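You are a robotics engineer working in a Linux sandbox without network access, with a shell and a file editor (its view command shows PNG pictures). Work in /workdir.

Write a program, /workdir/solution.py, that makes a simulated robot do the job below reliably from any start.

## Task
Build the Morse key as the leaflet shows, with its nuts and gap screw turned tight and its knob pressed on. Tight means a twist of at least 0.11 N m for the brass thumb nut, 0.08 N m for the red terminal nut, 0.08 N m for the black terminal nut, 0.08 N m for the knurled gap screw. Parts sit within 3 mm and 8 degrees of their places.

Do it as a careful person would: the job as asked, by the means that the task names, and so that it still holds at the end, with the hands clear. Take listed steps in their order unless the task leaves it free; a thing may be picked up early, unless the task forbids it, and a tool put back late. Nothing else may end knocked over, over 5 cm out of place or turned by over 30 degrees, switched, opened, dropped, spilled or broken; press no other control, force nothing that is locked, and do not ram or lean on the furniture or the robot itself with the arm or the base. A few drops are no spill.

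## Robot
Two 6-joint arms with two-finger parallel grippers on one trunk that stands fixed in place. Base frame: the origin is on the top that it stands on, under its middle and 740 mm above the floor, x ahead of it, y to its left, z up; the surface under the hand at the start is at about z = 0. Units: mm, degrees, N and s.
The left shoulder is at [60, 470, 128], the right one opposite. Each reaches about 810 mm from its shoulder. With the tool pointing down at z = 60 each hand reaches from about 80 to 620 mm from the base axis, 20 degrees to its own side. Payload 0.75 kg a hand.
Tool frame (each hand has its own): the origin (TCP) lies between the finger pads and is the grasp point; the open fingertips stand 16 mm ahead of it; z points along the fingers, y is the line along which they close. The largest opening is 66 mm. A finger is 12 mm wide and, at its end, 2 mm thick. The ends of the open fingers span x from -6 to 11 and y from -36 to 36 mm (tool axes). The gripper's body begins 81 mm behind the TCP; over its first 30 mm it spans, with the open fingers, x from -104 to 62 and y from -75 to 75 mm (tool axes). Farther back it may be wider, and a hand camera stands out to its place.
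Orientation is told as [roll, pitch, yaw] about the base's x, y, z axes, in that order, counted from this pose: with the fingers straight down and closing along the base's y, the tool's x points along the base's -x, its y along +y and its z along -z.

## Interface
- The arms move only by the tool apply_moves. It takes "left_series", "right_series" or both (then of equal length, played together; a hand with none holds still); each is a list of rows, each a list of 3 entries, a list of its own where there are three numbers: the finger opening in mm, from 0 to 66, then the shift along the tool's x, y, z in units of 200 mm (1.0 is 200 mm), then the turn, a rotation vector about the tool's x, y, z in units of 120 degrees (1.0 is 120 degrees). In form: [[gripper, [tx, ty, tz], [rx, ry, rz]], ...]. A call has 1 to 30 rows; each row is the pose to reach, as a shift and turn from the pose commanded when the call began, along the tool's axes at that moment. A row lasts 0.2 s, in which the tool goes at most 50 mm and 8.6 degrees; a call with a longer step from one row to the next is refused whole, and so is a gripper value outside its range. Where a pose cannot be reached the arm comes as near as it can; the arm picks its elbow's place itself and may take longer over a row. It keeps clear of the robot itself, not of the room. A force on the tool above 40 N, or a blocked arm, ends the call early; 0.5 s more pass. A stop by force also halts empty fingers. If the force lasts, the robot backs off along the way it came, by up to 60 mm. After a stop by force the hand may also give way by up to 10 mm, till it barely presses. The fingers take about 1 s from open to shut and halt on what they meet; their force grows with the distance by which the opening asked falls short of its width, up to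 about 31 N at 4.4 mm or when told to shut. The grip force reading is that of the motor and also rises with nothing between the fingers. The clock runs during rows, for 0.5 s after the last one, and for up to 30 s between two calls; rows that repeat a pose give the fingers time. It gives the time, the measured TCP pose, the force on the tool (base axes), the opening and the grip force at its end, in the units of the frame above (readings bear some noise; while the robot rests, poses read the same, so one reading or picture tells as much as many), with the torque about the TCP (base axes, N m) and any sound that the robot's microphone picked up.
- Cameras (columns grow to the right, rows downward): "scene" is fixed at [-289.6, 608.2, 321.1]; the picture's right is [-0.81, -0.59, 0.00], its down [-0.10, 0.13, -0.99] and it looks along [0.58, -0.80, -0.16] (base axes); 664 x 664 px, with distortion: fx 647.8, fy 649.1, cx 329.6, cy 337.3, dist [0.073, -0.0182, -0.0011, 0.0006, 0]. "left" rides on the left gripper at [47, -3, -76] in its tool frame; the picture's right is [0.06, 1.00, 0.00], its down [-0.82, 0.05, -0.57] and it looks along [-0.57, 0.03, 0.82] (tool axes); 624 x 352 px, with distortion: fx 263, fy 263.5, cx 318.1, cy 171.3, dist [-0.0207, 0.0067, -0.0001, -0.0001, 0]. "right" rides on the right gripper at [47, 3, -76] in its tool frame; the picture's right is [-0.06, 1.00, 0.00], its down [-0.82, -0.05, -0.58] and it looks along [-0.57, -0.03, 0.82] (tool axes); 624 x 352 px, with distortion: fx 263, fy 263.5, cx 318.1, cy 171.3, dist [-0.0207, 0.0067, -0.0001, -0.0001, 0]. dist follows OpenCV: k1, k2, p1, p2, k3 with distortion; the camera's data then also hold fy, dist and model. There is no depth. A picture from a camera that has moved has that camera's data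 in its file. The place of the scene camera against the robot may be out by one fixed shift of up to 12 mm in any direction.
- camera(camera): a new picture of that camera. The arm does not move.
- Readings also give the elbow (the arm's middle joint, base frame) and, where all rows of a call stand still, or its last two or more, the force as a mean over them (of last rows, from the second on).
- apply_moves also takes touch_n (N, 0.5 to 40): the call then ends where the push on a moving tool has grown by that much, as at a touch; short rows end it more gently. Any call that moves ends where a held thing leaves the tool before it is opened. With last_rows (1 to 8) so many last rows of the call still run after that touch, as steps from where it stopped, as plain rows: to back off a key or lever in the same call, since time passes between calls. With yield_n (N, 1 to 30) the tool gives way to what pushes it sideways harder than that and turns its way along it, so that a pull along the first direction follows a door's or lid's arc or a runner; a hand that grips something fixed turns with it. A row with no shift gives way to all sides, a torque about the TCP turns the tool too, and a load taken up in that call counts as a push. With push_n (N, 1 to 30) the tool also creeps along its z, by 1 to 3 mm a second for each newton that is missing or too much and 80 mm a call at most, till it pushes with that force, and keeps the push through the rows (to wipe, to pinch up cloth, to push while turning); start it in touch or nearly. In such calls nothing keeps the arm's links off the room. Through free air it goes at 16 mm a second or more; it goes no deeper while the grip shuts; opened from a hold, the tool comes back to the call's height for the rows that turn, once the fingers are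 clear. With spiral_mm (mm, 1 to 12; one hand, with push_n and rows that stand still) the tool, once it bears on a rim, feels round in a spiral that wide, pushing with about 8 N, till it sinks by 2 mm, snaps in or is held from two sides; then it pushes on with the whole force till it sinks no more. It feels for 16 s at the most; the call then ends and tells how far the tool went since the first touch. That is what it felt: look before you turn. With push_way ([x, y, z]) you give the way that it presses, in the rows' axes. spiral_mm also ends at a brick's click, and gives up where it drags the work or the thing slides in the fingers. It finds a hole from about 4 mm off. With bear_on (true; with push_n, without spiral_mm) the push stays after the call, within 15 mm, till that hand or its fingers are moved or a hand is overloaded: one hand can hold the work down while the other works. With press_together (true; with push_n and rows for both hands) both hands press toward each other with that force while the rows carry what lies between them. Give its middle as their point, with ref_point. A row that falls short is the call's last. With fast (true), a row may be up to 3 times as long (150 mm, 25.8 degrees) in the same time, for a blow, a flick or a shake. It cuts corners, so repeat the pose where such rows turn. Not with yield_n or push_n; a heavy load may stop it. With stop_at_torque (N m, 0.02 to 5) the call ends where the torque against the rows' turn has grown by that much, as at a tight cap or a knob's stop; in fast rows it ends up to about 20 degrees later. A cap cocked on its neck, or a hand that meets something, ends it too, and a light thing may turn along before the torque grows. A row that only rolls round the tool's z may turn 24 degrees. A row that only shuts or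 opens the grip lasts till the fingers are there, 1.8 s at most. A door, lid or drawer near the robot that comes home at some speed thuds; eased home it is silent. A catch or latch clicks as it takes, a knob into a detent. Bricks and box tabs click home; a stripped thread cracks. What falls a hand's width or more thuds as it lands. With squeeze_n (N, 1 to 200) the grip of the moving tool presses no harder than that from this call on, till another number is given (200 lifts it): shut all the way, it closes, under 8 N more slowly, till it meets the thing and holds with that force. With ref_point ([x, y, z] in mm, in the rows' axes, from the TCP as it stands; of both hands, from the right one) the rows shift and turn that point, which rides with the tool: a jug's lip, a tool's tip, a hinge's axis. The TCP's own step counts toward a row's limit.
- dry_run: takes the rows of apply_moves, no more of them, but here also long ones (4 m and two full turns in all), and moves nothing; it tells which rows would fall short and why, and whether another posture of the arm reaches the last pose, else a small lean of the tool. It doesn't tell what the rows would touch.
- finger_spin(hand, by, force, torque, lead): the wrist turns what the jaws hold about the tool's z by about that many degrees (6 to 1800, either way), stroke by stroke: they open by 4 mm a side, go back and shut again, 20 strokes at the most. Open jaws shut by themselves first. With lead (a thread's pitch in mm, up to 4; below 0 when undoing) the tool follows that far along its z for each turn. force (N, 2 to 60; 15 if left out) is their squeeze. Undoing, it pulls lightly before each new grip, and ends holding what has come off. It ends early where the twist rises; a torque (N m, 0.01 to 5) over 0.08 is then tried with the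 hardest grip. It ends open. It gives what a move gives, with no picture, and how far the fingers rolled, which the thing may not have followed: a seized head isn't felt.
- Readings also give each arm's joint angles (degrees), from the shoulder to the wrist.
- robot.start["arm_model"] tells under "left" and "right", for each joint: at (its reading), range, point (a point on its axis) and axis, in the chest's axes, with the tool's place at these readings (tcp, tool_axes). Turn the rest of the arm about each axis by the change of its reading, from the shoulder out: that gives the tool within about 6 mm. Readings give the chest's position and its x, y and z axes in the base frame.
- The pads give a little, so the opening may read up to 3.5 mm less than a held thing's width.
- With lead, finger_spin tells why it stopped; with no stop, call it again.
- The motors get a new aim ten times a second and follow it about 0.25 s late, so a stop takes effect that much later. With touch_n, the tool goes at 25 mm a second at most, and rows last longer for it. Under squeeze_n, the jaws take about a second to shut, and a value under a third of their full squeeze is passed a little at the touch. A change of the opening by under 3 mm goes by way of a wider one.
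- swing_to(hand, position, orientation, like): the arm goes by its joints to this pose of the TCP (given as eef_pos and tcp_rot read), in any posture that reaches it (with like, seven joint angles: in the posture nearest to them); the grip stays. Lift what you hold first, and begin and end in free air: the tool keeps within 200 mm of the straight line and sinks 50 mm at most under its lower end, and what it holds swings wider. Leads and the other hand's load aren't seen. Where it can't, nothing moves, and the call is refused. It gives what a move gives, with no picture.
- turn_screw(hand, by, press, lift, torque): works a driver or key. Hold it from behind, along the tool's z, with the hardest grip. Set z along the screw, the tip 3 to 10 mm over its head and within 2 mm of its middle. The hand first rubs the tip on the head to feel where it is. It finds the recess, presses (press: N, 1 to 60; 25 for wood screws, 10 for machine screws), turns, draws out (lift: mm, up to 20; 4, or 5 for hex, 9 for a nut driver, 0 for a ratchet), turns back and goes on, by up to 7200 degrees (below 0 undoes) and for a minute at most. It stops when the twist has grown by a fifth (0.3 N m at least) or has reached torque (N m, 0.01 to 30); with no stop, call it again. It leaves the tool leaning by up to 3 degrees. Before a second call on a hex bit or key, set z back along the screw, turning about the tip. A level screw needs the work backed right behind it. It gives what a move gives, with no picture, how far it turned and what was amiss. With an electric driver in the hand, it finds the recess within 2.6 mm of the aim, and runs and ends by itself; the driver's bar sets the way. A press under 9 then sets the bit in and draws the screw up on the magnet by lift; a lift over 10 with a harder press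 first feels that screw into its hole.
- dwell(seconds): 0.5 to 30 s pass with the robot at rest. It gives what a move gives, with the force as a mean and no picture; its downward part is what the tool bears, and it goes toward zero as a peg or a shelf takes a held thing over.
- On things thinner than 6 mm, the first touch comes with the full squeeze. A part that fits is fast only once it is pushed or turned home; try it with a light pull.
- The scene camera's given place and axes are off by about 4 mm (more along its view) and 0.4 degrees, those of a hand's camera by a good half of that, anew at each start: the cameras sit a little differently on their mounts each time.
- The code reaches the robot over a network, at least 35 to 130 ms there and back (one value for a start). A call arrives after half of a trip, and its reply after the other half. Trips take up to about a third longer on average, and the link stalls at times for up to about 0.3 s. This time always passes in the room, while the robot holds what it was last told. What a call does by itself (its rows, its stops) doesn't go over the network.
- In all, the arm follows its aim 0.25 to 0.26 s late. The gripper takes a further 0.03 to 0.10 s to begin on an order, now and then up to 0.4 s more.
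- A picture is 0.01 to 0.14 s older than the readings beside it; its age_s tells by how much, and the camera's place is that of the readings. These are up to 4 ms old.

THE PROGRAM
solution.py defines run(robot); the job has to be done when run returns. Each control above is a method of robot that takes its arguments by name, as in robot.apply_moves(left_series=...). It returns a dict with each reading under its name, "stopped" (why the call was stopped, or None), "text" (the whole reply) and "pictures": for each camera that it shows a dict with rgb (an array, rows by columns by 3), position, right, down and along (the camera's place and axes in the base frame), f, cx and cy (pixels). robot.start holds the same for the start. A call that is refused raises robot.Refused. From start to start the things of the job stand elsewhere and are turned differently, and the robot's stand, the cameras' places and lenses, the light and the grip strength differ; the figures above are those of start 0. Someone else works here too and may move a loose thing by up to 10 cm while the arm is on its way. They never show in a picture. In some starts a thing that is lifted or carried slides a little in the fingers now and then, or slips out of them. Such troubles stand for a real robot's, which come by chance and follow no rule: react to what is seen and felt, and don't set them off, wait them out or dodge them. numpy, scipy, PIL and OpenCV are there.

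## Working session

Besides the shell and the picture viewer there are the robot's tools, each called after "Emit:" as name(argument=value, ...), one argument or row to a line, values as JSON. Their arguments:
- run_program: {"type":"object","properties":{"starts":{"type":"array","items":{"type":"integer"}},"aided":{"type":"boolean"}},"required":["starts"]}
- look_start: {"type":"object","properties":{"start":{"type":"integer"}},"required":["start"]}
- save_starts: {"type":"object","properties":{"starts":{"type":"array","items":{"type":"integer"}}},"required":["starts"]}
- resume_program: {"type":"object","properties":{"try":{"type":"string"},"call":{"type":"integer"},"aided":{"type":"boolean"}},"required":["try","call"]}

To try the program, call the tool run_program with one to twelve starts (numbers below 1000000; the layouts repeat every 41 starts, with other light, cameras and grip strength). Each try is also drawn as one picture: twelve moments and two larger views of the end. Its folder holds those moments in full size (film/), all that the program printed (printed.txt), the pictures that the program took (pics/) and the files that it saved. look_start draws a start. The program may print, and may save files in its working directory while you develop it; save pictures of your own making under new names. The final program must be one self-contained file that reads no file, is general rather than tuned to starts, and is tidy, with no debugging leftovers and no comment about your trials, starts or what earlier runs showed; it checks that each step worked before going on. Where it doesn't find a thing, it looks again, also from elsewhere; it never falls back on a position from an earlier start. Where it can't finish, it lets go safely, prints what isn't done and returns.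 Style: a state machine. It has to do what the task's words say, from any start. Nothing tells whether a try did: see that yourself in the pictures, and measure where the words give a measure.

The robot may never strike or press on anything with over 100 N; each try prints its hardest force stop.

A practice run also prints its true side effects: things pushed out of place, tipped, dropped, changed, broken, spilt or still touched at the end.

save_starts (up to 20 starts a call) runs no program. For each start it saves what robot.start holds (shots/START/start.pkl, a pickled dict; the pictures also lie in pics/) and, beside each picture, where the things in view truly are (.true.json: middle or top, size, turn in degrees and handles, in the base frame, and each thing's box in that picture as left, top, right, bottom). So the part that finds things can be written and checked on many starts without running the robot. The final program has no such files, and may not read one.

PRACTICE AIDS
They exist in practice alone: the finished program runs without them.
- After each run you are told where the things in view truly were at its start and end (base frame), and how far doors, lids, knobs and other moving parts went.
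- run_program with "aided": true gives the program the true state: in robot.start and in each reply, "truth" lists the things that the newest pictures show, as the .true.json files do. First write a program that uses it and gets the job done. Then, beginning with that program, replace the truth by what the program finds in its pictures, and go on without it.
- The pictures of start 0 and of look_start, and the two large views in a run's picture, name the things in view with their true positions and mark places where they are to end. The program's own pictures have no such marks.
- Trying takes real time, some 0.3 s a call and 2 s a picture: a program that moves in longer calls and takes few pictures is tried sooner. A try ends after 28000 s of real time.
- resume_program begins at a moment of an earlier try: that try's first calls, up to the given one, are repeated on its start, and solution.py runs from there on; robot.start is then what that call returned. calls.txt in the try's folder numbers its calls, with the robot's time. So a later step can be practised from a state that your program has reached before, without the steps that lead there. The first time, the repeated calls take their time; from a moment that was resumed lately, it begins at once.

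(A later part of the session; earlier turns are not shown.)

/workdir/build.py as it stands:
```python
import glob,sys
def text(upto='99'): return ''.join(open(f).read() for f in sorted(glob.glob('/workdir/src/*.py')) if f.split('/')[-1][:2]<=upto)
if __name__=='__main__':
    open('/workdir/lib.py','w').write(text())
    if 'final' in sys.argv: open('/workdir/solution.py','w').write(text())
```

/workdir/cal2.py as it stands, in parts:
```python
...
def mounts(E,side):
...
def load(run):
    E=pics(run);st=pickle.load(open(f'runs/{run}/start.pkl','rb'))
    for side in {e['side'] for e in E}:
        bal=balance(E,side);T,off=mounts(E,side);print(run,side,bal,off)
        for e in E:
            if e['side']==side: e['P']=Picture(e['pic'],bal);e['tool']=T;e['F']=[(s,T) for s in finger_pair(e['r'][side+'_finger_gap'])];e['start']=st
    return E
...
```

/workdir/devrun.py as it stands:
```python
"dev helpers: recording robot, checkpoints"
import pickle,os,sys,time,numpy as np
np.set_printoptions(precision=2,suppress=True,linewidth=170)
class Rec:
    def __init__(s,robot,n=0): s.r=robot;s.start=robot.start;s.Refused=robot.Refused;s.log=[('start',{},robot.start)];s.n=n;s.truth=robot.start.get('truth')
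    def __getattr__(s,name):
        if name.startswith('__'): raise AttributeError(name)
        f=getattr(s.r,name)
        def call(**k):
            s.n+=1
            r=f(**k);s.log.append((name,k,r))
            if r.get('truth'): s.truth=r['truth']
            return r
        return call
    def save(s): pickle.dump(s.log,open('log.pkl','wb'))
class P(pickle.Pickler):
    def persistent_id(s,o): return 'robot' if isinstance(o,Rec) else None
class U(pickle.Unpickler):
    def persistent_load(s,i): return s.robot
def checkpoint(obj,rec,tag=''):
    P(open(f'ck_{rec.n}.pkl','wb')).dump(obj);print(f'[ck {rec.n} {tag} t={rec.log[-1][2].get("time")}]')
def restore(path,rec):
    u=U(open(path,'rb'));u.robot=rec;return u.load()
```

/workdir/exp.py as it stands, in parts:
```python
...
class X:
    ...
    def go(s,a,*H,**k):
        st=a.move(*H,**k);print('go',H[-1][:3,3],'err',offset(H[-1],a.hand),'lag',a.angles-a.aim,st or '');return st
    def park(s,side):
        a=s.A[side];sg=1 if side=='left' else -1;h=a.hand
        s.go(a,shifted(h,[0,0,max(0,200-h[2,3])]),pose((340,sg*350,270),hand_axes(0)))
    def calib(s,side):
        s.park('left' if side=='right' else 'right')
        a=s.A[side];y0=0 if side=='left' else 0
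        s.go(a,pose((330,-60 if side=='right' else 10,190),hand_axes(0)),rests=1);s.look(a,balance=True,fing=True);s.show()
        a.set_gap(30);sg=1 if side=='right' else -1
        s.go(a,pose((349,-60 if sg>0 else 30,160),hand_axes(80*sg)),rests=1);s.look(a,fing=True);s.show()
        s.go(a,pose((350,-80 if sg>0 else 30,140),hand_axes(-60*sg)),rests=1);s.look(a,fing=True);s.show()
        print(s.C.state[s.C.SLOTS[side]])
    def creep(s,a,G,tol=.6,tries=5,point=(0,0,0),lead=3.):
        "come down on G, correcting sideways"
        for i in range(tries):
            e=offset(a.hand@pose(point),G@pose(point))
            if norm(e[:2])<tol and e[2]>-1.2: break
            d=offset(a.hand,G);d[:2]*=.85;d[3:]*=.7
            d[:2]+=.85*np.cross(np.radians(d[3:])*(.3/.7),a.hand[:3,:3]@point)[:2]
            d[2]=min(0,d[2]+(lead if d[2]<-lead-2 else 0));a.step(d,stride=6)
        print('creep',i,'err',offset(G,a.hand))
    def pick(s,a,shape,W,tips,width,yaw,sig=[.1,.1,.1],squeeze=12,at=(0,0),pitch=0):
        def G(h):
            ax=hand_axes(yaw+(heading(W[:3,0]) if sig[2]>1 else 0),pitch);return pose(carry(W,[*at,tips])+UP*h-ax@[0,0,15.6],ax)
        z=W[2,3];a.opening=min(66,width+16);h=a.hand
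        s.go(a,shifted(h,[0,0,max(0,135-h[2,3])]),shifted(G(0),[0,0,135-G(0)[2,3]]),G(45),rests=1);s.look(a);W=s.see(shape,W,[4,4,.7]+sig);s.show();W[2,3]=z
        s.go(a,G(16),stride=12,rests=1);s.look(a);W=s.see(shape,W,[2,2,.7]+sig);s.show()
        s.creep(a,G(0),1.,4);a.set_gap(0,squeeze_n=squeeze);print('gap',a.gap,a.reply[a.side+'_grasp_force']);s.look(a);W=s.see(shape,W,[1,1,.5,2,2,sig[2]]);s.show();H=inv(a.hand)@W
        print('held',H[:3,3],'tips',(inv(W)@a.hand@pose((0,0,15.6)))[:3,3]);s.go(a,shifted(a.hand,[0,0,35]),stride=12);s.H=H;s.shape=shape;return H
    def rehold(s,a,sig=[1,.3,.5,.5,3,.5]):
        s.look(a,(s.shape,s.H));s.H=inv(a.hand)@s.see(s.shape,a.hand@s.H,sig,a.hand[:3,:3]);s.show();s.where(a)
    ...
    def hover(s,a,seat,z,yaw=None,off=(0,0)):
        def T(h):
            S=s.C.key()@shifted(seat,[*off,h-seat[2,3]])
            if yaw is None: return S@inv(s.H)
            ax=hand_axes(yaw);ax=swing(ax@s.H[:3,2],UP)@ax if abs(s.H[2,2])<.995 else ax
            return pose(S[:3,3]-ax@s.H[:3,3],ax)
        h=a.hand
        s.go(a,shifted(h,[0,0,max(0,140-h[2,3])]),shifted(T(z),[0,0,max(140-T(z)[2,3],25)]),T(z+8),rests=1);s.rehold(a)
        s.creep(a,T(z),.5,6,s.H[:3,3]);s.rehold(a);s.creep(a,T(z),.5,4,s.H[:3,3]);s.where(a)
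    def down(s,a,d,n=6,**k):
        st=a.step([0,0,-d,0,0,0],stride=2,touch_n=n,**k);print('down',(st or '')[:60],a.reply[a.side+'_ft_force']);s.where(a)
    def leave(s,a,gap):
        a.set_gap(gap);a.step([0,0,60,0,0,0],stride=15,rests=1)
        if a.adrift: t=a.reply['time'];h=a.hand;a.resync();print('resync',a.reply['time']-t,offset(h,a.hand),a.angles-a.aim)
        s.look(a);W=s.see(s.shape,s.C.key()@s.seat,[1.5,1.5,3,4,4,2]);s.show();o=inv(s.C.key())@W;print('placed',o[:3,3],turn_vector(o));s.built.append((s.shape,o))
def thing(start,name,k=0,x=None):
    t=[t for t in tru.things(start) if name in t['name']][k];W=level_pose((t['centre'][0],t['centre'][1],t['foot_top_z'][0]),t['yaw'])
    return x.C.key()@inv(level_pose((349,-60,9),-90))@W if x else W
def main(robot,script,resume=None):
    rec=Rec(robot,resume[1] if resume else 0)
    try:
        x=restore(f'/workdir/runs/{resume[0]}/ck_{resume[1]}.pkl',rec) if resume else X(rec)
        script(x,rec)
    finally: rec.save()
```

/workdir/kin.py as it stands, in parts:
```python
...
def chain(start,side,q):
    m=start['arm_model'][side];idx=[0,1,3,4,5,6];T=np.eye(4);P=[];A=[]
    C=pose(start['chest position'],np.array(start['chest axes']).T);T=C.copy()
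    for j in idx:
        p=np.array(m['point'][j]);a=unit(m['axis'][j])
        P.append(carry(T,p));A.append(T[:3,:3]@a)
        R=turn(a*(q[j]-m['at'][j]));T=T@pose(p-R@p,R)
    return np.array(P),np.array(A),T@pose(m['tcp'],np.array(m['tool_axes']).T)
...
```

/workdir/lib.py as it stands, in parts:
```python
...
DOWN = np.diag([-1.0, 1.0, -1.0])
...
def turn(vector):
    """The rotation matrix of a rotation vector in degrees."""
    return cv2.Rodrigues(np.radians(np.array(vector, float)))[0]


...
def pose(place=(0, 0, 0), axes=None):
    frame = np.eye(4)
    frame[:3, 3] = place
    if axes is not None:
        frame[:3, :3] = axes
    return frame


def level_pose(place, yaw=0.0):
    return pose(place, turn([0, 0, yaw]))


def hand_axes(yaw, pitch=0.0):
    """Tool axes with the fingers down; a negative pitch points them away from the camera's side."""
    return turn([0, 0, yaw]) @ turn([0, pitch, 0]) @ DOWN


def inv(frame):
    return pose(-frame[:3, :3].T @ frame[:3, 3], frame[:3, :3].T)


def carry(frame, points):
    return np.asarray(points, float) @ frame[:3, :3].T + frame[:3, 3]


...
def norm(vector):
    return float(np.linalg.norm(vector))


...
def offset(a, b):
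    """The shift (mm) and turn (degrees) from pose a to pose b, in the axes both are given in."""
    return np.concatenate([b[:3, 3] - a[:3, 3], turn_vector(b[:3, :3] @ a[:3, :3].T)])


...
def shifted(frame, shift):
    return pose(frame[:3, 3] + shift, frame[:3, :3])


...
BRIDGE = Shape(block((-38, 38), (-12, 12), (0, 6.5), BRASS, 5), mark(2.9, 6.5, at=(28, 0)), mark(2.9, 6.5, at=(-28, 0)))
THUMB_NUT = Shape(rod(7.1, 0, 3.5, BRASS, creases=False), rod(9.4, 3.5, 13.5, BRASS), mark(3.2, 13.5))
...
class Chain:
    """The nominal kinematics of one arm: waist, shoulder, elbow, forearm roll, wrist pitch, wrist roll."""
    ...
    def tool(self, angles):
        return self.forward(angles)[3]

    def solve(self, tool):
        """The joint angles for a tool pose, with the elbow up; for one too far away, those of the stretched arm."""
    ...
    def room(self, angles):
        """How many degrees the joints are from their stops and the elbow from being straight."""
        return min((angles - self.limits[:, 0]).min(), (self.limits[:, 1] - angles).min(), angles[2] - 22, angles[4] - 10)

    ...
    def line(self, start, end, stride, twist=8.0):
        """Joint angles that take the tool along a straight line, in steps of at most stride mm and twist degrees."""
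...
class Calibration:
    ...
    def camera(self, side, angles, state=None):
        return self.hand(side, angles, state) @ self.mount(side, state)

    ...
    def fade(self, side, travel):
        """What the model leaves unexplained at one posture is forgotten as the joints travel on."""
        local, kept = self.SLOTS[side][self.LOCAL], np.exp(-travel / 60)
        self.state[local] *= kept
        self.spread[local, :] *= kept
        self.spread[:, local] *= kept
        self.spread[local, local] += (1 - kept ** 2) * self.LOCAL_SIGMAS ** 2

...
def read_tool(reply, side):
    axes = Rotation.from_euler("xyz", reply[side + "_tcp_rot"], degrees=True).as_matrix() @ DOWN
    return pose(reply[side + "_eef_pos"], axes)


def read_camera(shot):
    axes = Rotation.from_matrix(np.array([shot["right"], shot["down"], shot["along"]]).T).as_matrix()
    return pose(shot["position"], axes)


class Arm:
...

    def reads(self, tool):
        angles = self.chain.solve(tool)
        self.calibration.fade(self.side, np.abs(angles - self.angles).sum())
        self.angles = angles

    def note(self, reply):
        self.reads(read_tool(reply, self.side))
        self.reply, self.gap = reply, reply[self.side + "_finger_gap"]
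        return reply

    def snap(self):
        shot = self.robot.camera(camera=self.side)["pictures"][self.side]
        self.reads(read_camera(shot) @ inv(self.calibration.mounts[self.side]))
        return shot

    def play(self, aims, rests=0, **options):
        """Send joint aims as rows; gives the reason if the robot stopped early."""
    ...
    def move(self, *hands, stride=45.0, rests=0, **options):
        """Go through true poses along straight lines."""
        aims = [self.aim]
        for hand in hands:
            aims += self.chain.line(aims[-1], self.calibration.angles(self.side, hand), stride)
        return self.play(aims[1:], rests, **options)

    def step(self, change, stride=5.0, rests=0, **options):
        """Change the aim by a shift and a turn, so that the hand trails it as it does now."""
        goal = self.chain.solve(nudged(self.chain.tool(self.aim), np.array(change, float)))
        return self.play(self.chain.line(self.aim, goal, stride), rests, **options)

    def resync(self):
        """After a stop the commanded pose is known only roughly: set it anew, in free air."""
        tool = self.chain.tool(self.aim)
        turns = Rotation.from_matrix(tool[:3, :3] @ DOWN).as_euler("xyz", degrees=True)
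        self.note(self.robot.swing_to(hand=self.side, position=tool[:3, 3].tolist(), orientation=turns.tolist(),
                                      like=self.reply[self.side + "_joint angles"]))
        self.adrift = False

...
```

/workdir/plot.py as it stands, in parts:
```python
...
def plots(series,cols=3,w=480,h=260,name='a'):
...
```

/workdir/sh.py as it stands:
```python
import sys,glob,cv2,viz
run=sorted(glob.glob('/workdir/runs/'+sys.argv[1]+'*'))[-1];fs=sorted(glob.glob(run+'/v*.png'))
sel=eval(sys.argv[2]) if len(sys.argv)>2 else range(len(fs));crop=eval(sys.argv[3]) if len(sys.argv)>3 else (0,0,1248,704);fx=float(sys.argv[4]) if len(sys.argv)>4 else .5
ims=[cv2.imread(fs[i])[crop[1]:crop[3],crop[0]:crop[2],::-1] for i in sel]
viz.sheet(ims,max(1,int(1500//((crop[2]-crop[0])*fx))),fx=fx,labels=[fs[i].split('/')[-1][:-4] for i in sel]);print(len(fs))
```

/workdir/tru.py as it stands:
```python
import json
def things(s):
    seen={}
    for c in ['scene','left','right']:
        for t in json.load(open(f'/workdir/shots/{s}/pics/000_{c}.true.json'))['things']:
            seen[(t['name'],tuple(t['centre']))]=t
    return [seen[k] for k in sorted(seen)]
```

Emit:
resume_program(
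  try="010_start15",
  call=29,
)

```text
start 15: the program ran to its end; ended at 85 s after 51 calls; force stops 0; side effects: none; picture: runs/012_start15/film.png
truly, at the start (base frame, mm): contact stud middle [268.0, -8.0, 16.0], turned -15.0 degrees; coil spring middle [194.0, -31.0, 7.0], turned -8.0 degrees; key lever middle [484.0, -64.0, 32.0], turned -90.0 degrees; bearing bridge middle [419.0, 126.0, 22.0], turned -90.0 degrees; finger disc middle [444.0, -239.0, 21.0], turned -90.0 degrees; brass thumb nut middle [284.0, 246.0, 7.0], turned 172.0 degrees; brass thumb nut middle [428.0, -84.0, 16.0], turned 88.0 degrees; knurled gap screw middle [170.0, -84.0, 16.0], turned 67.0 degrees; key knob middle [255.0, -110.0, 23.0], turned 163.0 degrees; red terminal nut middle [198.0, -302.0, 9.0], turned -144.0 degrees; black terminal nut middle [513.0, -268.0, 18.0], turned -137.0 degrees; key base middle [349.0, -60.0, 43.0], turned -90.0 degrees; green work board middle [374.0, -64.0, 14.0], turned -90.0 degrees; green t-shirt middle [328.0, -518.0, 42.0]; morse key leaflet middle [661.0, -128.0, 133.0], turned -90.0 degrees; orange t-shirt middle [278.0, 398.0, 51.0]
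truly, at the end (base frame, mm): contact stud middle [349.0, -116.0, 38.0], turned -17.0 degrees; coil spring middle [349.0, -84.0, 38.0], turned -8.0 degrees; key lever middle [349.0, -69.0, 58.0], turned -91.0 degrees; bearing bridge middle [419.0, 126.0, 22.0], turned -90.0 degrees; finger disc middle [444.0, -239.0, 21.0], turned -90.0 degrees; brass thumb nut middle [284.0, 246.0, 7.0], turned 172.0 degrees; brass thumb nut middle [428.0, -84.0, 16.0], turned 88.0 degrees; knurled gap screw middle [170.0, -84.0, 16.0], turned 67.0 degrees; key knob middle [255.0, -110.0, 23.0], turned 163.0 degrees; red terminal nut middle [198.0, -302.0, 9.0], turned -144.0 degrees; black terminal nut middle [513.0, -268.0, 18.0], turned -137.0 degrees; key base middle [349.0, -60.0, 43.0], turned -90.0 degrees; green work board middle [374.0, -64.0, 14.0], turned -90.0 degrees; orange t-shirt middle [278.0, 398.0, 51.0]; morse key leaflet middle [661.0, -128.0, 133.0], turned -90.0 degrees; folded blue t-shirt middle [583.0, 387.0, 29.0], turned -89.0 degrees
 -0.1   0.16 -0.04  0.13]
 see q 0.61 90 moved [ 0.19 -0.5   0.6  -0.7  -0.55  0.  ] sd [0.87 0.44 1.79 2.47 3.41]
placed [56.5   0.19 22.6 ] [ 0.55 -0.7   0.  ]
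[ck 52  t=None]
go [476.06 -69.59  80.25] err [-1.44 -1.16 -8.46 -0.84  0.86 -0.03] lag [ 0.06  0.76  0.12 -0.16  0.19  0.21] 
 base 0.23 826 [ 1.04  0.11  0.45  0.   -0.04 -0.01]
 see q 0.59 622 moved [-2.04 -1.53  0.2   0.24 -0.08 -0.13] sd [0.12 0.47 0.51 0.38 0.44]
go [474.   -71.12  51.25] err [-0.82 -1.28 -5.85 -0.83  0.68  0.12] lag [ 0.02  0.84 -0.54 -0.22  0.76  0.06] 
 base 0.16 426 [ 0.22  1.07 -0.27 -0.04  0.03  0.01]
 see q 0.53 717 moved [ 0.29  0.86  0.74  0.27 -0.02  0.13] sd [0.11 0.48 0.41 0.3  0.42]
creep 2 err [ 0.63 -0.75 -2.99 -0.15 -0.11 -0.1 ]
gap 11.8 16.7
 base 0.15 677 [ 1.11  0.86 -0.06  0.03  0.09  0.04]
 see q 0.45 689 moved [-1.7  -0.32  0.24 -0.07 -0.43 -0.42] sd [0.19 0.44 0.3  0.3  1.08]
held [-1.5  -0.35 14.25] tips [ 1.19 -0.36 -1.63]
go [472.28 -69.82  68.58] err [ -4.35  -6.29 -28.15  -2.03   2.14  -0.13] lag [-0.15  1.94  1.63 -0.11 -0.61 -0.1 ] 
[ck 61  t=68.7]
go [340.91 -74.89  81.64] err [-1.56 -1.49 -3.73 -0.64  0.41  0.03] lag [ 0.07  0.31  0.18 -0.13  0.25  0.13] 
 base 0.45 504 [ 1.88  0.7  -1.22  0.37  0.15  0.11]
 see q 0.45 690 moved [-0.04 -0.18  0.31  0.03  0.05  0.02] sd [0.11 0.41 0.29 0.31 0.44]
 part in key [11.49 -1.89 54.55] [-0.25 -0.14 -0.01] H [-1.39 -0.3  13.91]
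creep 5 err [ 0.17 -1.21 -7.44 -0.18  0.13 -0.4 ]
 base 0.48 497 [ 0.28  0.24 -0.37  0.1  -0.08 -0.01]
 see q 0.5 699 moved [-0.    0.19  0.29  3.22 -0.02  0.09] sd [0.11 0.4  0.28 0.29 0.44]
 part in key [10.42 -1.17 44.17] [-0.08  3.25 -0.3 ] H [-1.64 -0.3  13.66]
creep 3 err [ 0.07  1.09 -4.31 -0.23 -0.17 -0.21]
 part in key [ 8.96  0.12 46.68] [ 0.17 -0.23 -0.21] H [-1.64 -0.3  13.66]
[ck 74  t=79.3]
down stopped in row 7 (right hand): the force on the tool changed [-4.5, -7.5, -2.5]
 part in key [ 8.53  0.21 42.04] [-0.04 -0.12 -0.08] H [-1.64 -0.3  13.66]
 base 0.51 498 [ 0.22  0.18 -0.37  0.09 -0.01  0.01]
 see q 0.51 696 moved [ 0.   -0.03  0.11  1.32  0.07  0.05] sd [0.11 0.39 0.3  0.29 0.45]
 part in key [ 8.11 -1.09 42.43] [-0.05  1.37 -0.03] H [-1.62 -0.3  13.54]
resync 0.8000000000000114 [ 1.7   2.   -1.08  0.58 -0.61 -0.11] [-0.13  1.4   0.12 -0.14  0.25  0.05]
 base 0.32 1045 [ 0.35  0.23  1.12 -0.12  0.09  0.03]
 see q 0.61 495 moved [-0.52 -0.7   3.52  1.77 -0.36 -0.79] sd [0.24 0.68 1.06 0.62 1.33]
placed [10.69 -0.52 36.52] [ 0.36  1.77 -0.79]
[ck 80  t=None]
```

```bash
cd /workdir; head -34 runs/012_start15/printed.txt | cut -c1-150 | grep -v '^ base'; python3 sh.py 012 "[2,4,5,6,9,11,12,13]" "(200,0,1048,480)" .58
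```

```text
go [260.42  -8.2   76.6 ] err [-1.94 -0.46 -3.44 -0.69  0.22  0.2 ] lag [ 0.22  0.44 -0.04 -0.05  0.32  0.13] 
 see q 0.3 123 moved [ 3.13 -1.12  0.1   0.    0.    0.  ] sd [0.32 0.21 0.69 0.1  0.1 ]
go [263.55  -9.31  47.6 ] err [-2.51 -0.64 -3.96 -0.73  0.16  0.14] lag [ 0.29  0.46 -0.01 -0.16  0.29  0.21] 
 see q 0.33 153 moved [-3.02  0.27 -0.19 -0.   -0.   -0.  ] sd [0.39 0.15 0.64 0.1  0.1 ]
creep 2 err [ 0.75 -0.38 -0.15  0.06 -0.1  -0.18]
gap 12.1 10.3
 see q 0.05 121 moved [-0.09  0.14 -0.01 -0.1  -0.07  0.  ] sd [0.47 0.57 0.48 1.89 1.87]
held [-0.09 -0.25 20.5 ] tips [-0.12  0.2   4.9 ]
go [260.42  -8.74  64.3 ] err [ -2.66  -5.83 -21.63  -2.33   1.04   0.06] lag [ 0.01  1.89  1.05  0.02 -0.4  -0.06] 
go [ 341.   -116.41   67.5 ] err [-0.24 -1.35 -0.25 -0.69  0.42 -0.09] lag [-0.03  0.3  -0.39 -0.11  0.88  0.11] 
 see q 0.22 117 moved [-0.2   0.05  0.05 -0.02  0.12 -0.  ] sd [0.32 0.21 0.47 0.49 1.62]
 part in key [57.48 -0.69 37.96] [-0.86 -0.5  74.56] H [ 0.11 -0.2  20.46]
creep 3 err [ 0.26 -0.29 -2.1   0.02  0.08  0.01]
 see q 0.09 117 moved [0.12 0.   0.03 0.   0.02 0.  ] sd [0.49 0.25 0.48 0.49 2.75]
 part in key [56.35  0.36 27.87] [-0.18 -0.37 74.8 ] H [-0.02 -0.19 20.43]
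creep 1 err [-0.41 -0.09 -2.57  0.    0.06 -0.1 ]
 part in key [56.09 -0.43 27.43] [-0.18 -0.33 74.7 ] H [-0.02 -0.19 20.43]
[ck 46  t=52.5]
down stopped in row 4 (right hand): the force on the tool changed [-1.4, -1.4, -1.4]
 part in key [55.42 -0.38 25.22] [-0.1  -0.41 74.7 ] H [-0.02 -0.19 20.43]
 see q 0.11 85 moved [ 0.04 -0.    0.01  0.   -0.06  0.  ] sd [0.5  0.25 0.48 0.49 2.78]
 part in key [55.44  0.01 25.3 ] [-0.02 -0.47 74.66] H [-0.06 -0.19 20.41]
resync 0.7999999999999972 [ 1.22  1.88 -1.6   0.58 -0.52  0.01] [-0.08  1.27  0.34 -0.09 -0.1   0.06]
 see q 0.61 90 moved [ 0.19 -0.5   0.6  -0.7  -0.55  0.  ] sd [0.87 0.44 1.79 2.47 3.41]
placed [56.5   0.19 22.6 ] [ 0.55 -0.7   0.  ]
[ck 52  t=None]
go [476.06 -69.59  80.25] err [-1.44 -1.16 -8.46 -0.84  0.86 -0.03] lag [ 0.06  0.76  0.12 -0.16  0.19  0.21] 
14
```

View /workdir/pics/a.png

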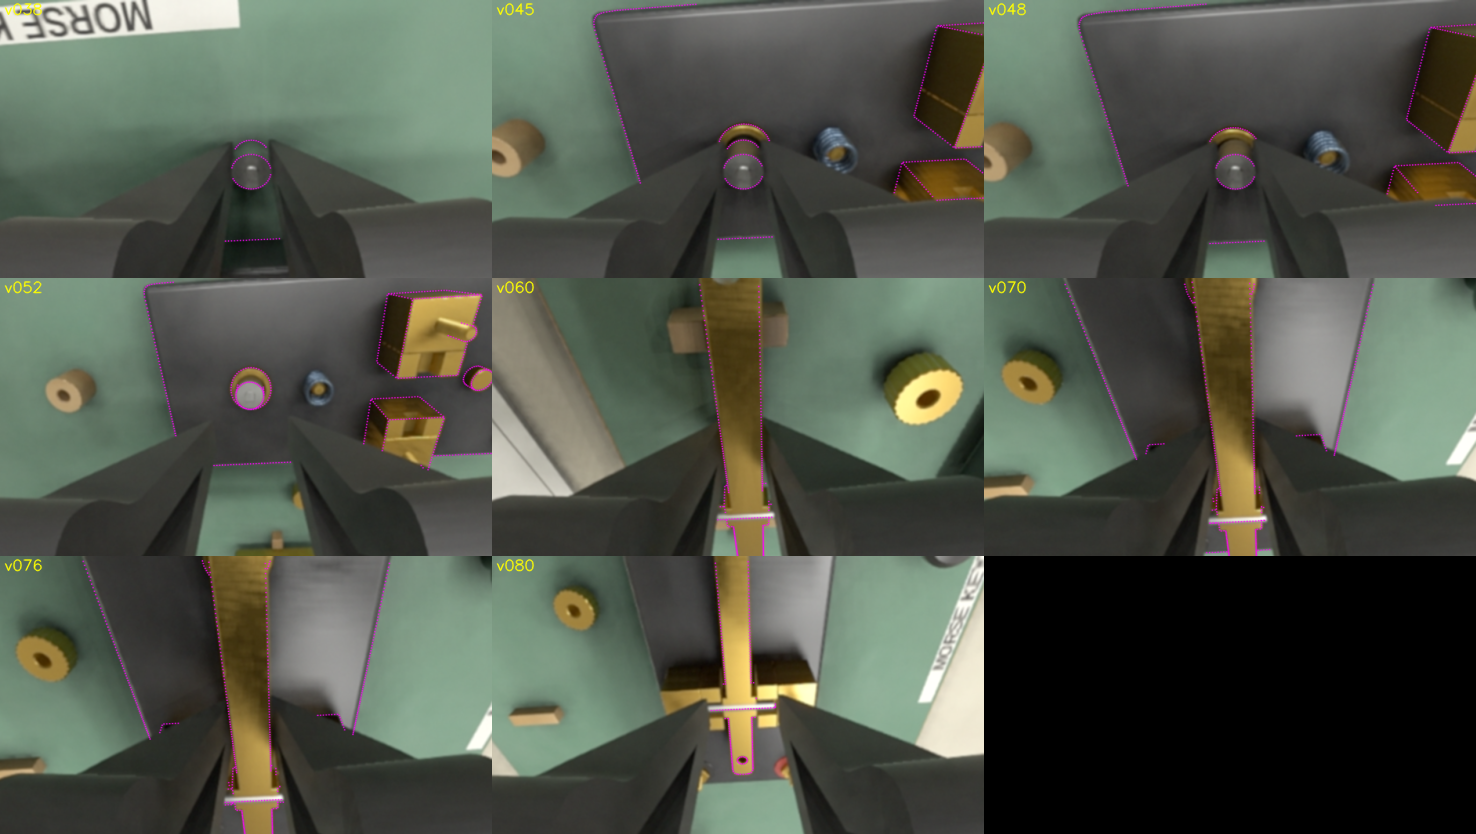

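```bash
cd /workdir; cat > t.py <<'E'
from lib import *
import pickle,sys
np.set_printoptions(precision=2,suppress=True,linewidth=190)
L=pickle.load(open('runs/012_start15/log.pkl','rb'));L0=pickle.load(open('runs/010_start15/log.pkl','rb'));st=L0[0][2];ch=Chain(st,'right');M=inv(read_tool(st,'right'))@read_camera(st['pictures']['right'])
aim=None
for i,(n,k,r) in enumerate(L):
    if n=='swing_to': aim=pose(k['position'],Rotation.from_euler('xyz',k['orientation'],degrees=True).as_matrix()@DOWN)
    if n=='apply_moves' and aim is not None: row=k['right_series'][-1];aim=aim@pose(np.array(row[1])*200,turn(np.array(row[2])*120))
    if aim is None or not 52<=i+29<=75: continue
    T=read_camera(r['pictures']['right'])@inv(M) if n=='camera' else read_tool(r,'right')
    print(i+29,n[:3],len(k.get('right_series',[])),r.get('time'),ch.solve(aim)[:5],ch.solve(T)[:5],offset(aim,T)[:3],r.get('right_ft_force'))
E
python3 t.py
```

```text
52 cam 0 None [51.97 20.77 83.32 -0.5  72.98] [51.9  22.08 83.58 -0.61 72.95] [ -0.28  -1.79 -11.91] None
53 app 16 61.9 [40.97 44.05 51.05  8.91 75.14] [41.03 44.81 51.17  8.75 75.34] [-1.47 -1.17 -8.67] [-10.0, -9.1, -0.9]
54 cam 0 None [40.97 44.05 51.05  8.91 75.14] [41.15 44.33 52.04  8.79 74.78] [-3.19 -0.91 -8.46] None
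55 app 4 63.5 [41.02 44.35 56.09  9.08 69.73] [41.03 45.19 55.56  8.85 70.49] [-0.81 -1.26 -5.98] [2.0, 0.5, 3.5]
56 cam 0 None [41.02 44.35 56.09  9.08 69.73] [41.15 44.76 56.3   8.89 69.93] [-2.23 -0.87 -5.52] None
57 app 2 64.8 [40.95 44.89 56.52  9.31 68.23] [41.01 45.54 56.31  8.99 68.86] [-1.57 -1.66 -5.94] [-2.3, -1.7, 2.3]
58 app 1 65.6 [40.99 44.84 57.16  9.47 67.29] [41.03 45.55 57.41  9.03 67.26] [-0.95 -2.24 -8.87] [2.8, 3.1, 3.5]
59 app 1 67.0 [40.99 44.84 57.16  9.47 67.29] [41.   45.55 57.39  9.56 67.4 ] [-2.15 -1.34 -8.57] [-5.3, -3.5, 0.8]
60 cam 0 None [40.99 44.84 57.16  9.47 67.29] [41.14 45.18 58.05  9.54 66.94] [-3.59 -1.05 -8.28] None
61 app 3 68.7 [41.14 43.44 54.47  9.23 72.19] [40.99 45.37 56.1   9.12 71.57] [ -4.22  -6.23 -28.54] [1.4, 0.9, -6.2]
62 app 8 70.9 [51.57 23.25 86.81  8.59 59.29] [51.64 23.56 86.99  8.46 59.54] [-1.55 -1.46 -3.83] [0.0, 0.9, 2.5]
63 cam 0 None [51.57 23.25 86.81  8.59 59.29] [51.82 23.25 87.44  8.54 59.16] [-3.36 -1.13 -3.43] None
64 app 1 71.8 [51.54 23.74 86.77  8.57 58.66] [51.63 24.02 87.08  8.51 59.  ] [-2.41 -2.01 -4.37] [0.1, -0.9, 0.8]
65 app 1 72.7 [51.68 23.62 87.    8.54 58.19] [51.61 24.3  87.09  8.47 58.8 ] [-1.39 -2.86 -6.67] [-1.5, -1.9, 1.0]
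66 app 1 73.5 [51.84 23.41 87.4   8.57 57.59] [51.7  24.3  87.26  8.26 57.92] [ 0.84 -2.23 -7.27] [3.6, 2.6, 2.5]
67 app 1 74.2 [51.94 23.17 87.8   8.76 57.5 ] [51.7  24.27 87.99  8.54 57.52] [  0.82  -3.31 -10.67] [5.4, 4.8, -0.7]
68 app 1 75.0 [52.02 23.19 87.78  8.79 57.35] [51.71 24.27 88.07  8.51 57.43] [  1.05  -4.28 -10.97] [4.4, 4.8, -0.6]
69 app 1 75.8 [52.08 23.24 87.73  8.87 57.23] [51.71 24.24 88.11  8.51 57.41] [  1.18  -5.33 -10.97] [0.7, 0.6, -2.1]
70 cam 0 None [52.08 23.24 87.73  8.87 57.23] [51.91 24.   88.38  8.53 57.17] [ -0.46  -4.68 -10.29] None
71 app 1 76.9 [52.64 24.45 85.41  6.9  59.97] [52.2  24.78 86.48  6.79 59.67] [ 0.39 -6.33 -8.67] [-5.3, -8.0, -2.2]
72 app 1 77.7 [53.03 25.05 84.3   6.18 61.12] [52.35 25.25 85.52  6.4  60.81] [ 0.99 -7.35 -8.17] [-5.8, -8.2, -2.2]
73 app 1 78.4 [53.31 25.29 83.85  5.74 61.51] [52.91 25.63 84.8   5.44 61.28] [ 0.94 -6.14 -8.07] [-5.6, -8.8, -2.4]
74 app 1 79.3 [53.17 25.21 83.99  6.02 61.53] [52.91 25.75 84.6   5.45 61.5 ] [ 1.02 -5.19 -8.07] [-2.5, -4.1, -0.9]
75 app 13 81.3 [53.17 26.97 86.18  6.27 57.6 ] [52.82 26.18 84.84  5.77 60.89] [ 1.22 -4.79 12.23] [-4.5, -7.5, -2.5]
```

```bash
cd /workdir; python3 - <<'E'
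from lib import *
import pickle
np.set_printoptions(precision=2,suppress=True,linewidth=190)
for s in (15,3,4):
  st=pickle.load(open(f'shots/{s}/start.pkl','rb'))
  for k in ('right','left'): print(offset(pose(),inv(read_tool(st,k))@read_camera(st['pictures'][k])),end=' ')
  print()
st=pickle.load(open('runs/010_start15/log.pkl','rb'))[0][2];print(offset(pose(),inv(read_tool(st,'right'))@read_camera(st['pictures']['right'])))
E
cat > solution.py <<'E'
import sys;sys.path.insert(0,'/workdir')
from exp import *
def script(x,rec):
    a=x.A['right'];a.resync();D=[];rng=np.random.default_rng(0)
    for p,stride in (((349,-10,120),45),((349,-10,120),3),((300,-160,100),45),((300,-160,100),3)):
        G=pose(p,hand_axes(0));a.move(shifted(G,[0,0,70]),shifted(G,[0,0,25]));a.move(G,stride=stride);d=[(a.aim,a.angles)];q0=a.aim
        for i in range(4): a.note(rec.dwell(seconds=.5));d.append((a.aim,a.angles))
        for i in range(4): a.play([a.aim]);d.append((a.aim,a.angles))
        for i in range(8): a.play([a.aim+np.array([0,0,0,.2,.2,0])*(1 if i<4 else -1)]);d.append((a.aim,a.angles))
        for i in range(8): a.step([0,0,-2,0,0,0]);d.append((a.aim,a.angles))
        D.append(d)
    pickle.dump(D,open('D.pkl','wb'))
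def run(robot): main(robot,script,('010_start15',29))
E
```

```text
[ 47.99   1.93 -75.32 -26.92 -28.4   90.24] [ 47.07  -2.4  -75.65 -28.17 -26.28  83.63] 
[ 47.04   2.02 -75.22 -26.87 -28.6   90.2 ] [ 47.58  -2.97 -75.76 -28.07 -26.46  83.65] 
[ 46.11   2.28 -75.3  -26.72 -28.55  90.22] [ 47.37  -3.59 -75.87 -28.01 -26.44  83.74] 
[ 47.99   1.93 -75.32 -26.92 -28.4   90.24]
```

Emit:
resume_program(
  try="010_start15",
  call=29,
)

```text
start 15: the program ran to its end; ended at 128 s after 105 calls; force stops 0; side effects: none; picture: runs/013_start15/film.png
truly, at the start (base frame, mm): contact stud middle [268.0, -8.0, 16.0], turned -15.0 degrees; coil spring middle [194.0, -31.0, 7.0], turned -8.0 degrees; key lever middle [484.0, -64.0, 32.0], turned -90.0 degrees; bearing bridge middle [419.0, 126.0, 22.0], turned -90.0 degrees; finger disc middle [444.0, -239.0, 21.0], turned -90.0 degrees; brass thumb nut middle [284.0, 246.0, 7.0], turned 172.0 degrees; brass thumb nut middle [428.0, -84.0, 16.0], turned 88.0 degrees; knurled gap screw middle [170.0, -84.0, 16.0], turned 67.0 degrees; key knob middle [255.0, -110.0, 23.0], turned 163.0 degrees; red terminal nut middle [198.0, -302.0, 9.0], turned -144.0 degrees; black terminal nut middle [513.0, -268.0, 18.0], turned -137.0 degrees; key base middle [349.0, -60.0, 43.0], turned -90.0 degrees; green work board middle [374.0, -64.0, 14.0], turned -90.0 degrees; green t-shirt middle [328.0, -518.0, 42.0]; morse key leaflet middle [661.0, -128.0, 133.0], turned -90.0 degrees; orange t-shirt middle [278.0, 398.0, 51.0]
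truly, at the end (base frame, mm): contact stud middle [268.0, -8.0, 16.0], turned -15.0 degrees; coil spring middle [349.0, -84.0, 38.0], turned -8.0 degrees; key lever middle [484.0, -64.0, 32.0], turned -90.0 degrees; bearing bridge middle [419.0, 126.0, 22.0], turned -90.0 degrees; finger disc middle [444.0, -239.0, 21.0], turned -90.0 degrees; brass thumb nut middle [284.0, 246.0, 7.0], turned 172.0 degrees; brass thumb nut middle [428.0, -84.0, 16.0], turned 88.0 degrees; knurled gap screw middle [170.0, -84.0, 16.0], turned 67.0 degrees; key knob middle [255.0, -110.0, 23.0], turned 163.0 degrees; red terminal nut middle [198.0, -302.0, 9.0], turned -144.0 degrees; black terminal nut middle [513.0, -268.0, 18.0], turned -137.0 degrees; key base middle [349.0, -60.0, 43.0], turned -90.0 degrees; green work board middle [374.0, -64.0, 14.0], turned -90.0 degrees; orange t-shirt middle [278.0, 398.0, 51.0]; folded blue t-shirt middle [583.0, 387.0, 29.0], turned -89.0 degrees; morse key leaflet middle [661.0, -128.0, 133.0], turned -90.0 degrees
```

```bash
cd /workdir; python3 -c "
import pickle,numpy as np,plot
from lib import *
D=np.array(pickle.load(open('runs/013_start15/D.pkl','rb')));ch=Chain(pickle.load(open('shots/15/start.pkl','rb')),'right')
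O=np.array([[offset(ch.tool(a),ch.tool(b))[:3]@turn([0,0,a[0]]) for a,b in d] for d in D])
plot.plots([('lag '+str(j),[d[:,1,j]-d[:,0,j] for d in D]) for j in range(6)]+[(n,list(O[:,:,j])) for j,n in enumerate(['radial','tang','z'])],h=230)"
```

```text
(no output)
```

View /workdir/pics/a.png

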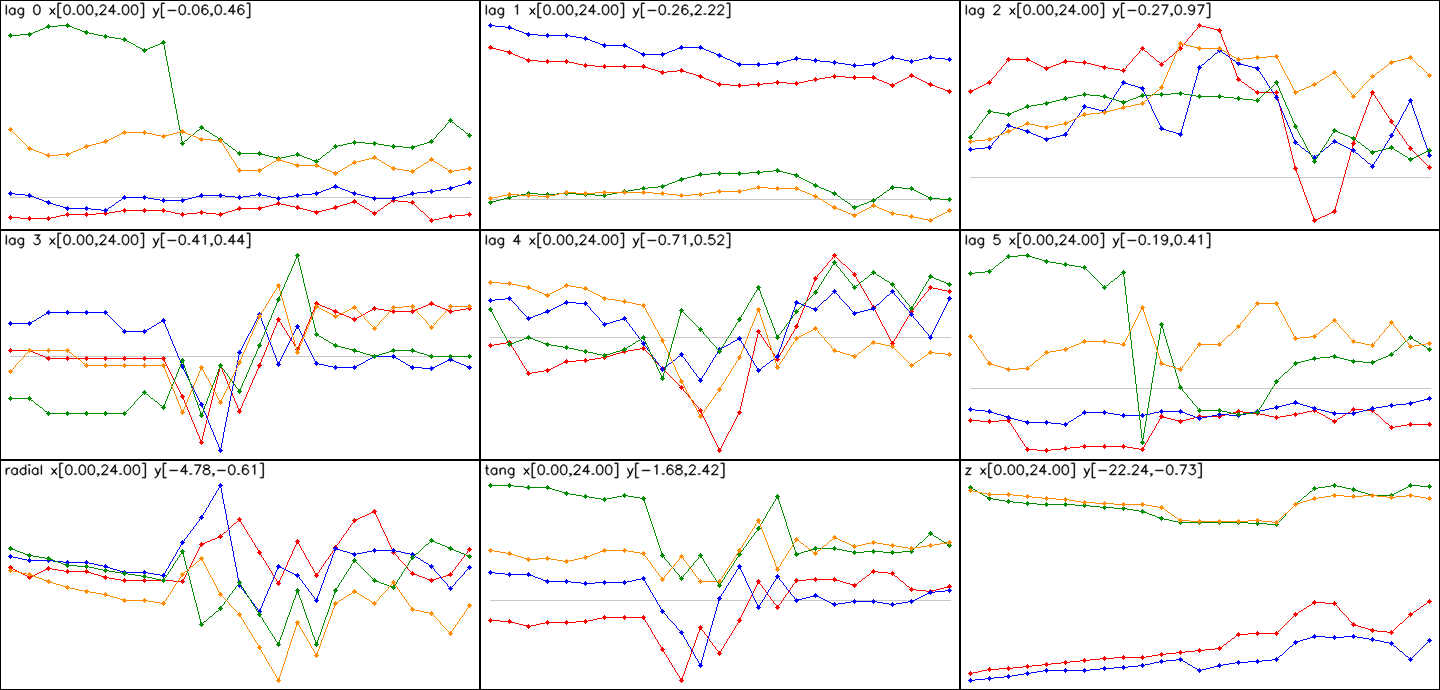

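```bash
cd /workdir; python3 - <<'E'
from lib import *
import pickle
np.set_printoptions(precision=2,suppress=True,linewidth=190)
L=pickle.load(open('runs/012_start15/log.pkl','rb'));print(L[0][2].keys())
for a,b in list(zip(L,L[1:]))[:26]:
    if b[0]=='camera' and a[0]!='camera': print(offset(pose(),inv(read_tool(a[2],'right'))@read_camera(b[2]['pictures']['right'])))
E
```

```text
dict_keys(['stopped', 'text', 'time', 'left_eef_pos', 'left_tcp_rot', 'left_ft_force', 'left_wrist_torque', 'left_finger_gap', 'left_grasp_force', 'left_joint angles', 'left_elbow', 'right_eef_pos', 'right_tcp_rot', 'right_ft_force', 'right_wrist_torque', 'right_finger_gap', 'right_grasp_force', 'right_joint angles', 'right_elbow', 'chest position', 'chest axes', 'taken', 'pictures', 'arm_model'])
[ 48.12   2.1  -75.22 -26.97 -28.41  90.28]
[ 47.61   2.04 -75.52 -26.88 -28.43  90.27]
[ 47.62   2.16 -75.43 -26.93 -28.5   90.26]
[ 48.07   1.75 -75.11 -26.97 -28.36  90.23]
[ 47.73   2.   -75.44 -26.92 -28.44  90.22]
[ 47.8    2.01 -75.42 -26.93 -28.43  90.23]
[ 47.94   2.14 -75.38 -26.89 -28.43  90.26]
[ 47.92   3.73 -75.38 -26.97 -28.56  90.15]
```

```bash
cd /workdir
python3 - <<'E'
s=open('src/45_arm.py').read()
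s=s.replace('''        shot = self.robot.camera(camera=self.side)["pictures"][self.side]
        self.reads(read_camera(shot) @ inv(self.calibration.mounts[self.side]))
        return shot
''','''        return self.robot.camera(camera=self.side)["pictures"][self.side]
''')
s=s.replace('''    def reads(self, tool):
        angles = self.chain.solve(tool)
        self.calibration.fade(self.side, np.abs(angles - self.angles).sum())
        self.angles = angles

    def note(self, reply):
        self.reads(read_tool(reply, self.side))
        self.reply, self.gap = reply, reply[self.side + "_finger_gap"]
''','''    def note(self, reply):
        angles = self.chain.solve(read_tool(reply, self.side))
        self.calibration.fade(self.side, np.abs(angles - self.angles).sum())
        self.angles, self.reply, self.gap = angles, reply, reply[self.side + "_finger_gap"]
''')
i=s.index('    def step(');j=s.index('    def resync')
s=s[:i]+'''    def shift(self, way, stride=5.0, rests=0, **options):
        """Shift the aim, so that the hand trails it as it does now."""
        goal = self.chain.solve(shifted(self.chain.tool(self.aim), way))
        return self.play(self.chain.line(self.aim, goal, stride), rests, **options)

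    def lower_to(self, hand, via=(), stride=45.0):
        """Arrive with shoulder and elbow both sinking, so that they follow a further descent at once."""
        goal = self.calibration.angles(self.side, hand)
        aims = [self.aim]
        for waypoint in via:
            aims += self.chain.line(aims[-1], self.calibration.angles(self.side, waypoint), stride)
        aims += self.chain.line(aims[-1], goal + [0, -2.5, -2.5, 0, 5, 0], stride)
        aims += self.chain.line(aims[-1], goal, 12.0)
        return self.play(aims[1:], rests=1)

    def miss(self, hand, point):
        """The way from a point of the hand to where it would be if the hand had this pose."""
        return carry(hand, point) - carry(self.hand, point)

    def trim(self, hand, point, sink, sideways=1.0):
        """Sink by so much and bring a point of the hand over its goal. The light wrist joints do the fine work."""
        slopes, now = self.chain.slopes(self.angles), self.hand
        slopes[:3] += np.cross(np.radians(slopes[3:].T), now[:3, :3] @ point).T
        miss = sideways * np.concatenate([self.miss(hand, point)[:2], [0], offset(now, hand)[3:]])
        change = np.zeros(6)
        change[3:] = np.linalg.solve(slopes[np.ix_([0, 1, 5], [3, 4, 5])], miss[[0, 1, 5]])
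        if norm((slopes @ change - miss)[3:5]) > 1.5:
            change = np.linalg.solve(slopes, miss)
        change += np.linalg.solve(slopes, [0, 0, -sink, 0, 0, 0])
        return self.play(self.chain.line(self.aim, self.aim + change, 5.0))

    def settle(self, hand, point, within, tries=8):
        """Come down on a pose from above; tells whether the point got within that distance of its goal, seen from above."""
        for _ in range(tries):
            miss = self.miss(hand, point)
            if norm(miss[:2]) < within and miss[2] > -1.0:
                return True
            self.trim(hand, point, max(0.0, -0.75 * miss[2] - 0.2), 0.9)
        return norm(self.miss(hand, point)[:2]) < within

'''+s[j:]
open('src/45_arm.py','w').write(s)
s=open('exp.py').read()
i=s.index('    def creep(');j=s.index('    def pick(')
s=s[:i]+'''    def creep(s,a,G,tol=.6,tries=5,point=(0,0,0)):
        n=s.robot.n;a.settle(G,np.array(point,float),tol,tries);print('settle',s.robot.n-n,'miss',a.miss(G,point),offset(a.hand,G)[3:])
'''+s[j:]
s=s.replace("s.go(a,shifted(h,[0,0,max(0,135-h[2,3])]),shifted(G(0),[0,0,135-G(0)[2,3]]),G(45),rests=1)","a.lower_to(G(45),[shifted(h,[0,0,max(0,135-h[2,3])]),shifted(G(0),[0,0,140-G(0)[2,3]])])")
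s=s.replace("s.go(a,G(16),stride=12,rests=1)","s.creep(a,G(14),2,2)").replace("s.creep(a,G(0),1.,4)","s.creep(a,G(0),.8,7,(0,0,15))")
s=s.replace("s.go(a,shifted(a.hand,[0,0,35]),stride=12)","a.shift([0,0,55],12)")
s=s.replace("s.go(a,shifted(h,[0,0,max(0,140-h[2,3])]),shifted(T(z),[0,0,max(140-T(z)[2,3],25)]),T(z+8),rests=1)","a.lower_to(T(z+12),[shifted(h,[0,0,max(0,150-h[2,3])]),shifted(T(z),[0,0,max(150-T(z)[2,3],50)])])")
s=s.replace("s.creep(a,T(z),.5,6,s.H[:3,3]);s.rehold(a);s.creep(a,T(z),.5,4,s.H[:3,3])","s.creep(a,T(z+3),1,4,s.H[:3,3]);s.rehold(a);s.creep(a,T(z),.5,8,s.H[:3,3])")
s=s.replace("a.step([0,0,-d,0,0,0],stride=2,touch_n=n,**k)","a.shift([0,0,-d],2,**k)").replace("a.step([0,0,60,0,0,0],stride=15,rests=1)","a.shift([0,0,70],15,rests=1)")
open('exp.py','w').write(s)
E
python3 build.py
cat > solution.py <<'E'
import sys;sys.path.insert(0,'/workdir')
from exp import *
def script(x,rec):
    a=x.A['right'];b=x.A['left'];b.adrift=False;x.calib('left');checkpoint(x,rec)
    x.pick(b,BRIDGE,thing(15,'bridge',x=x),1.5,24,0,[.5,.5,3],20,(0,0),0);checkpoint(x,rec)
def run(robot): main(robot,script,('012_start15',80))
E
python3 - <<'E'
from lib import *
import pickle
np.set_printoptions(precision=1,suppress=True,linewidth=190)
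ch=Chain(pickle.load(open('shots/15/start.pkl','rb')),'left')
for yaw,pitch in ((0,-20),(0,-30),(180,20),(180,30)):
    ax=hand_axes(yaw,pitch);q=ch.solve(pose(np.array([349,-44,82])-ax@[0,0,15.6],ax));print(ax[:,2],q,ch.room(q))
    ax=hand_axes(yaw-90,pitch);q=ch.solve(pose(np.array([419,126,20])-ax@[0,0,15.6],ax));print('  ',q,ch.room(q))
E
```

```text
[ 0.3  0.  -0.9] [-67.3  46.   45.7  18.6  80.8 -69.1] 23.701967875619403
   [-37.   26.7  92.7 -20.8  50.2  65. ] 40.18140889365991
[ 0.5  0.  -0.9] [-70.6  42.8  54.7  29.4  73.8 -76.8] 27.200376917136197
   [-33.4  25.1  99.  -36.6  44.5  80.6] 34.51704139120445
[ 0.3 -0.  -0.9] [-67.3  46.   45.7  18.6  80.8 110.9] 23.701967875619403
   [ -37.    26.7   92.7  -20.8   50.2 -115. ] 40.18140889365991
[ 0.5 -0.  -0.9] [-70.6  42.8  54.7  29.4  73.8 103.2] 27.200376917136197
   [-33.4  25.1  99.  -36.6  44.5 -99.4] 34.51704139120446
```

```bash
cd /workdir; cat > solution.py <<'E'
import sys;sys.path.insert(0,'/workdir')
from exp import *
def script(x,rec):
    a=x.A['right'];b=x.A['left'];b.adrift=False;x.calib('left');checkpoint(x,rec)
    x.pick(b,BRIDGE,thing(15,'bridge',x=x),1.5,24,0,[.5,.5,3],20,(0,0),-22);checkpoint(x,rec)
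    x.seat=level_pose((-16,0,47.4),90);x.hover(b,x.seat,70);checkpoint(x,rec);x.down(b,8);x.down(b,22);x.rehold(b);x.leave(b,36);x.park('left');checkpoint(x,rec)
    x.pick(a,THUMB_NUT,thing(15,'thumb',1,x=x),5,19,0);x.seat=pose((-16,-28,54));x.hover(a,x.seat,70,0);checkpoint(x,rec);x.down(a,6);x.down(a,6);x.rehold(a);checkpoint(x,rec)
def run(robot): main(robot,script,('012_start15',80))
E
```

```text
(no output)
```

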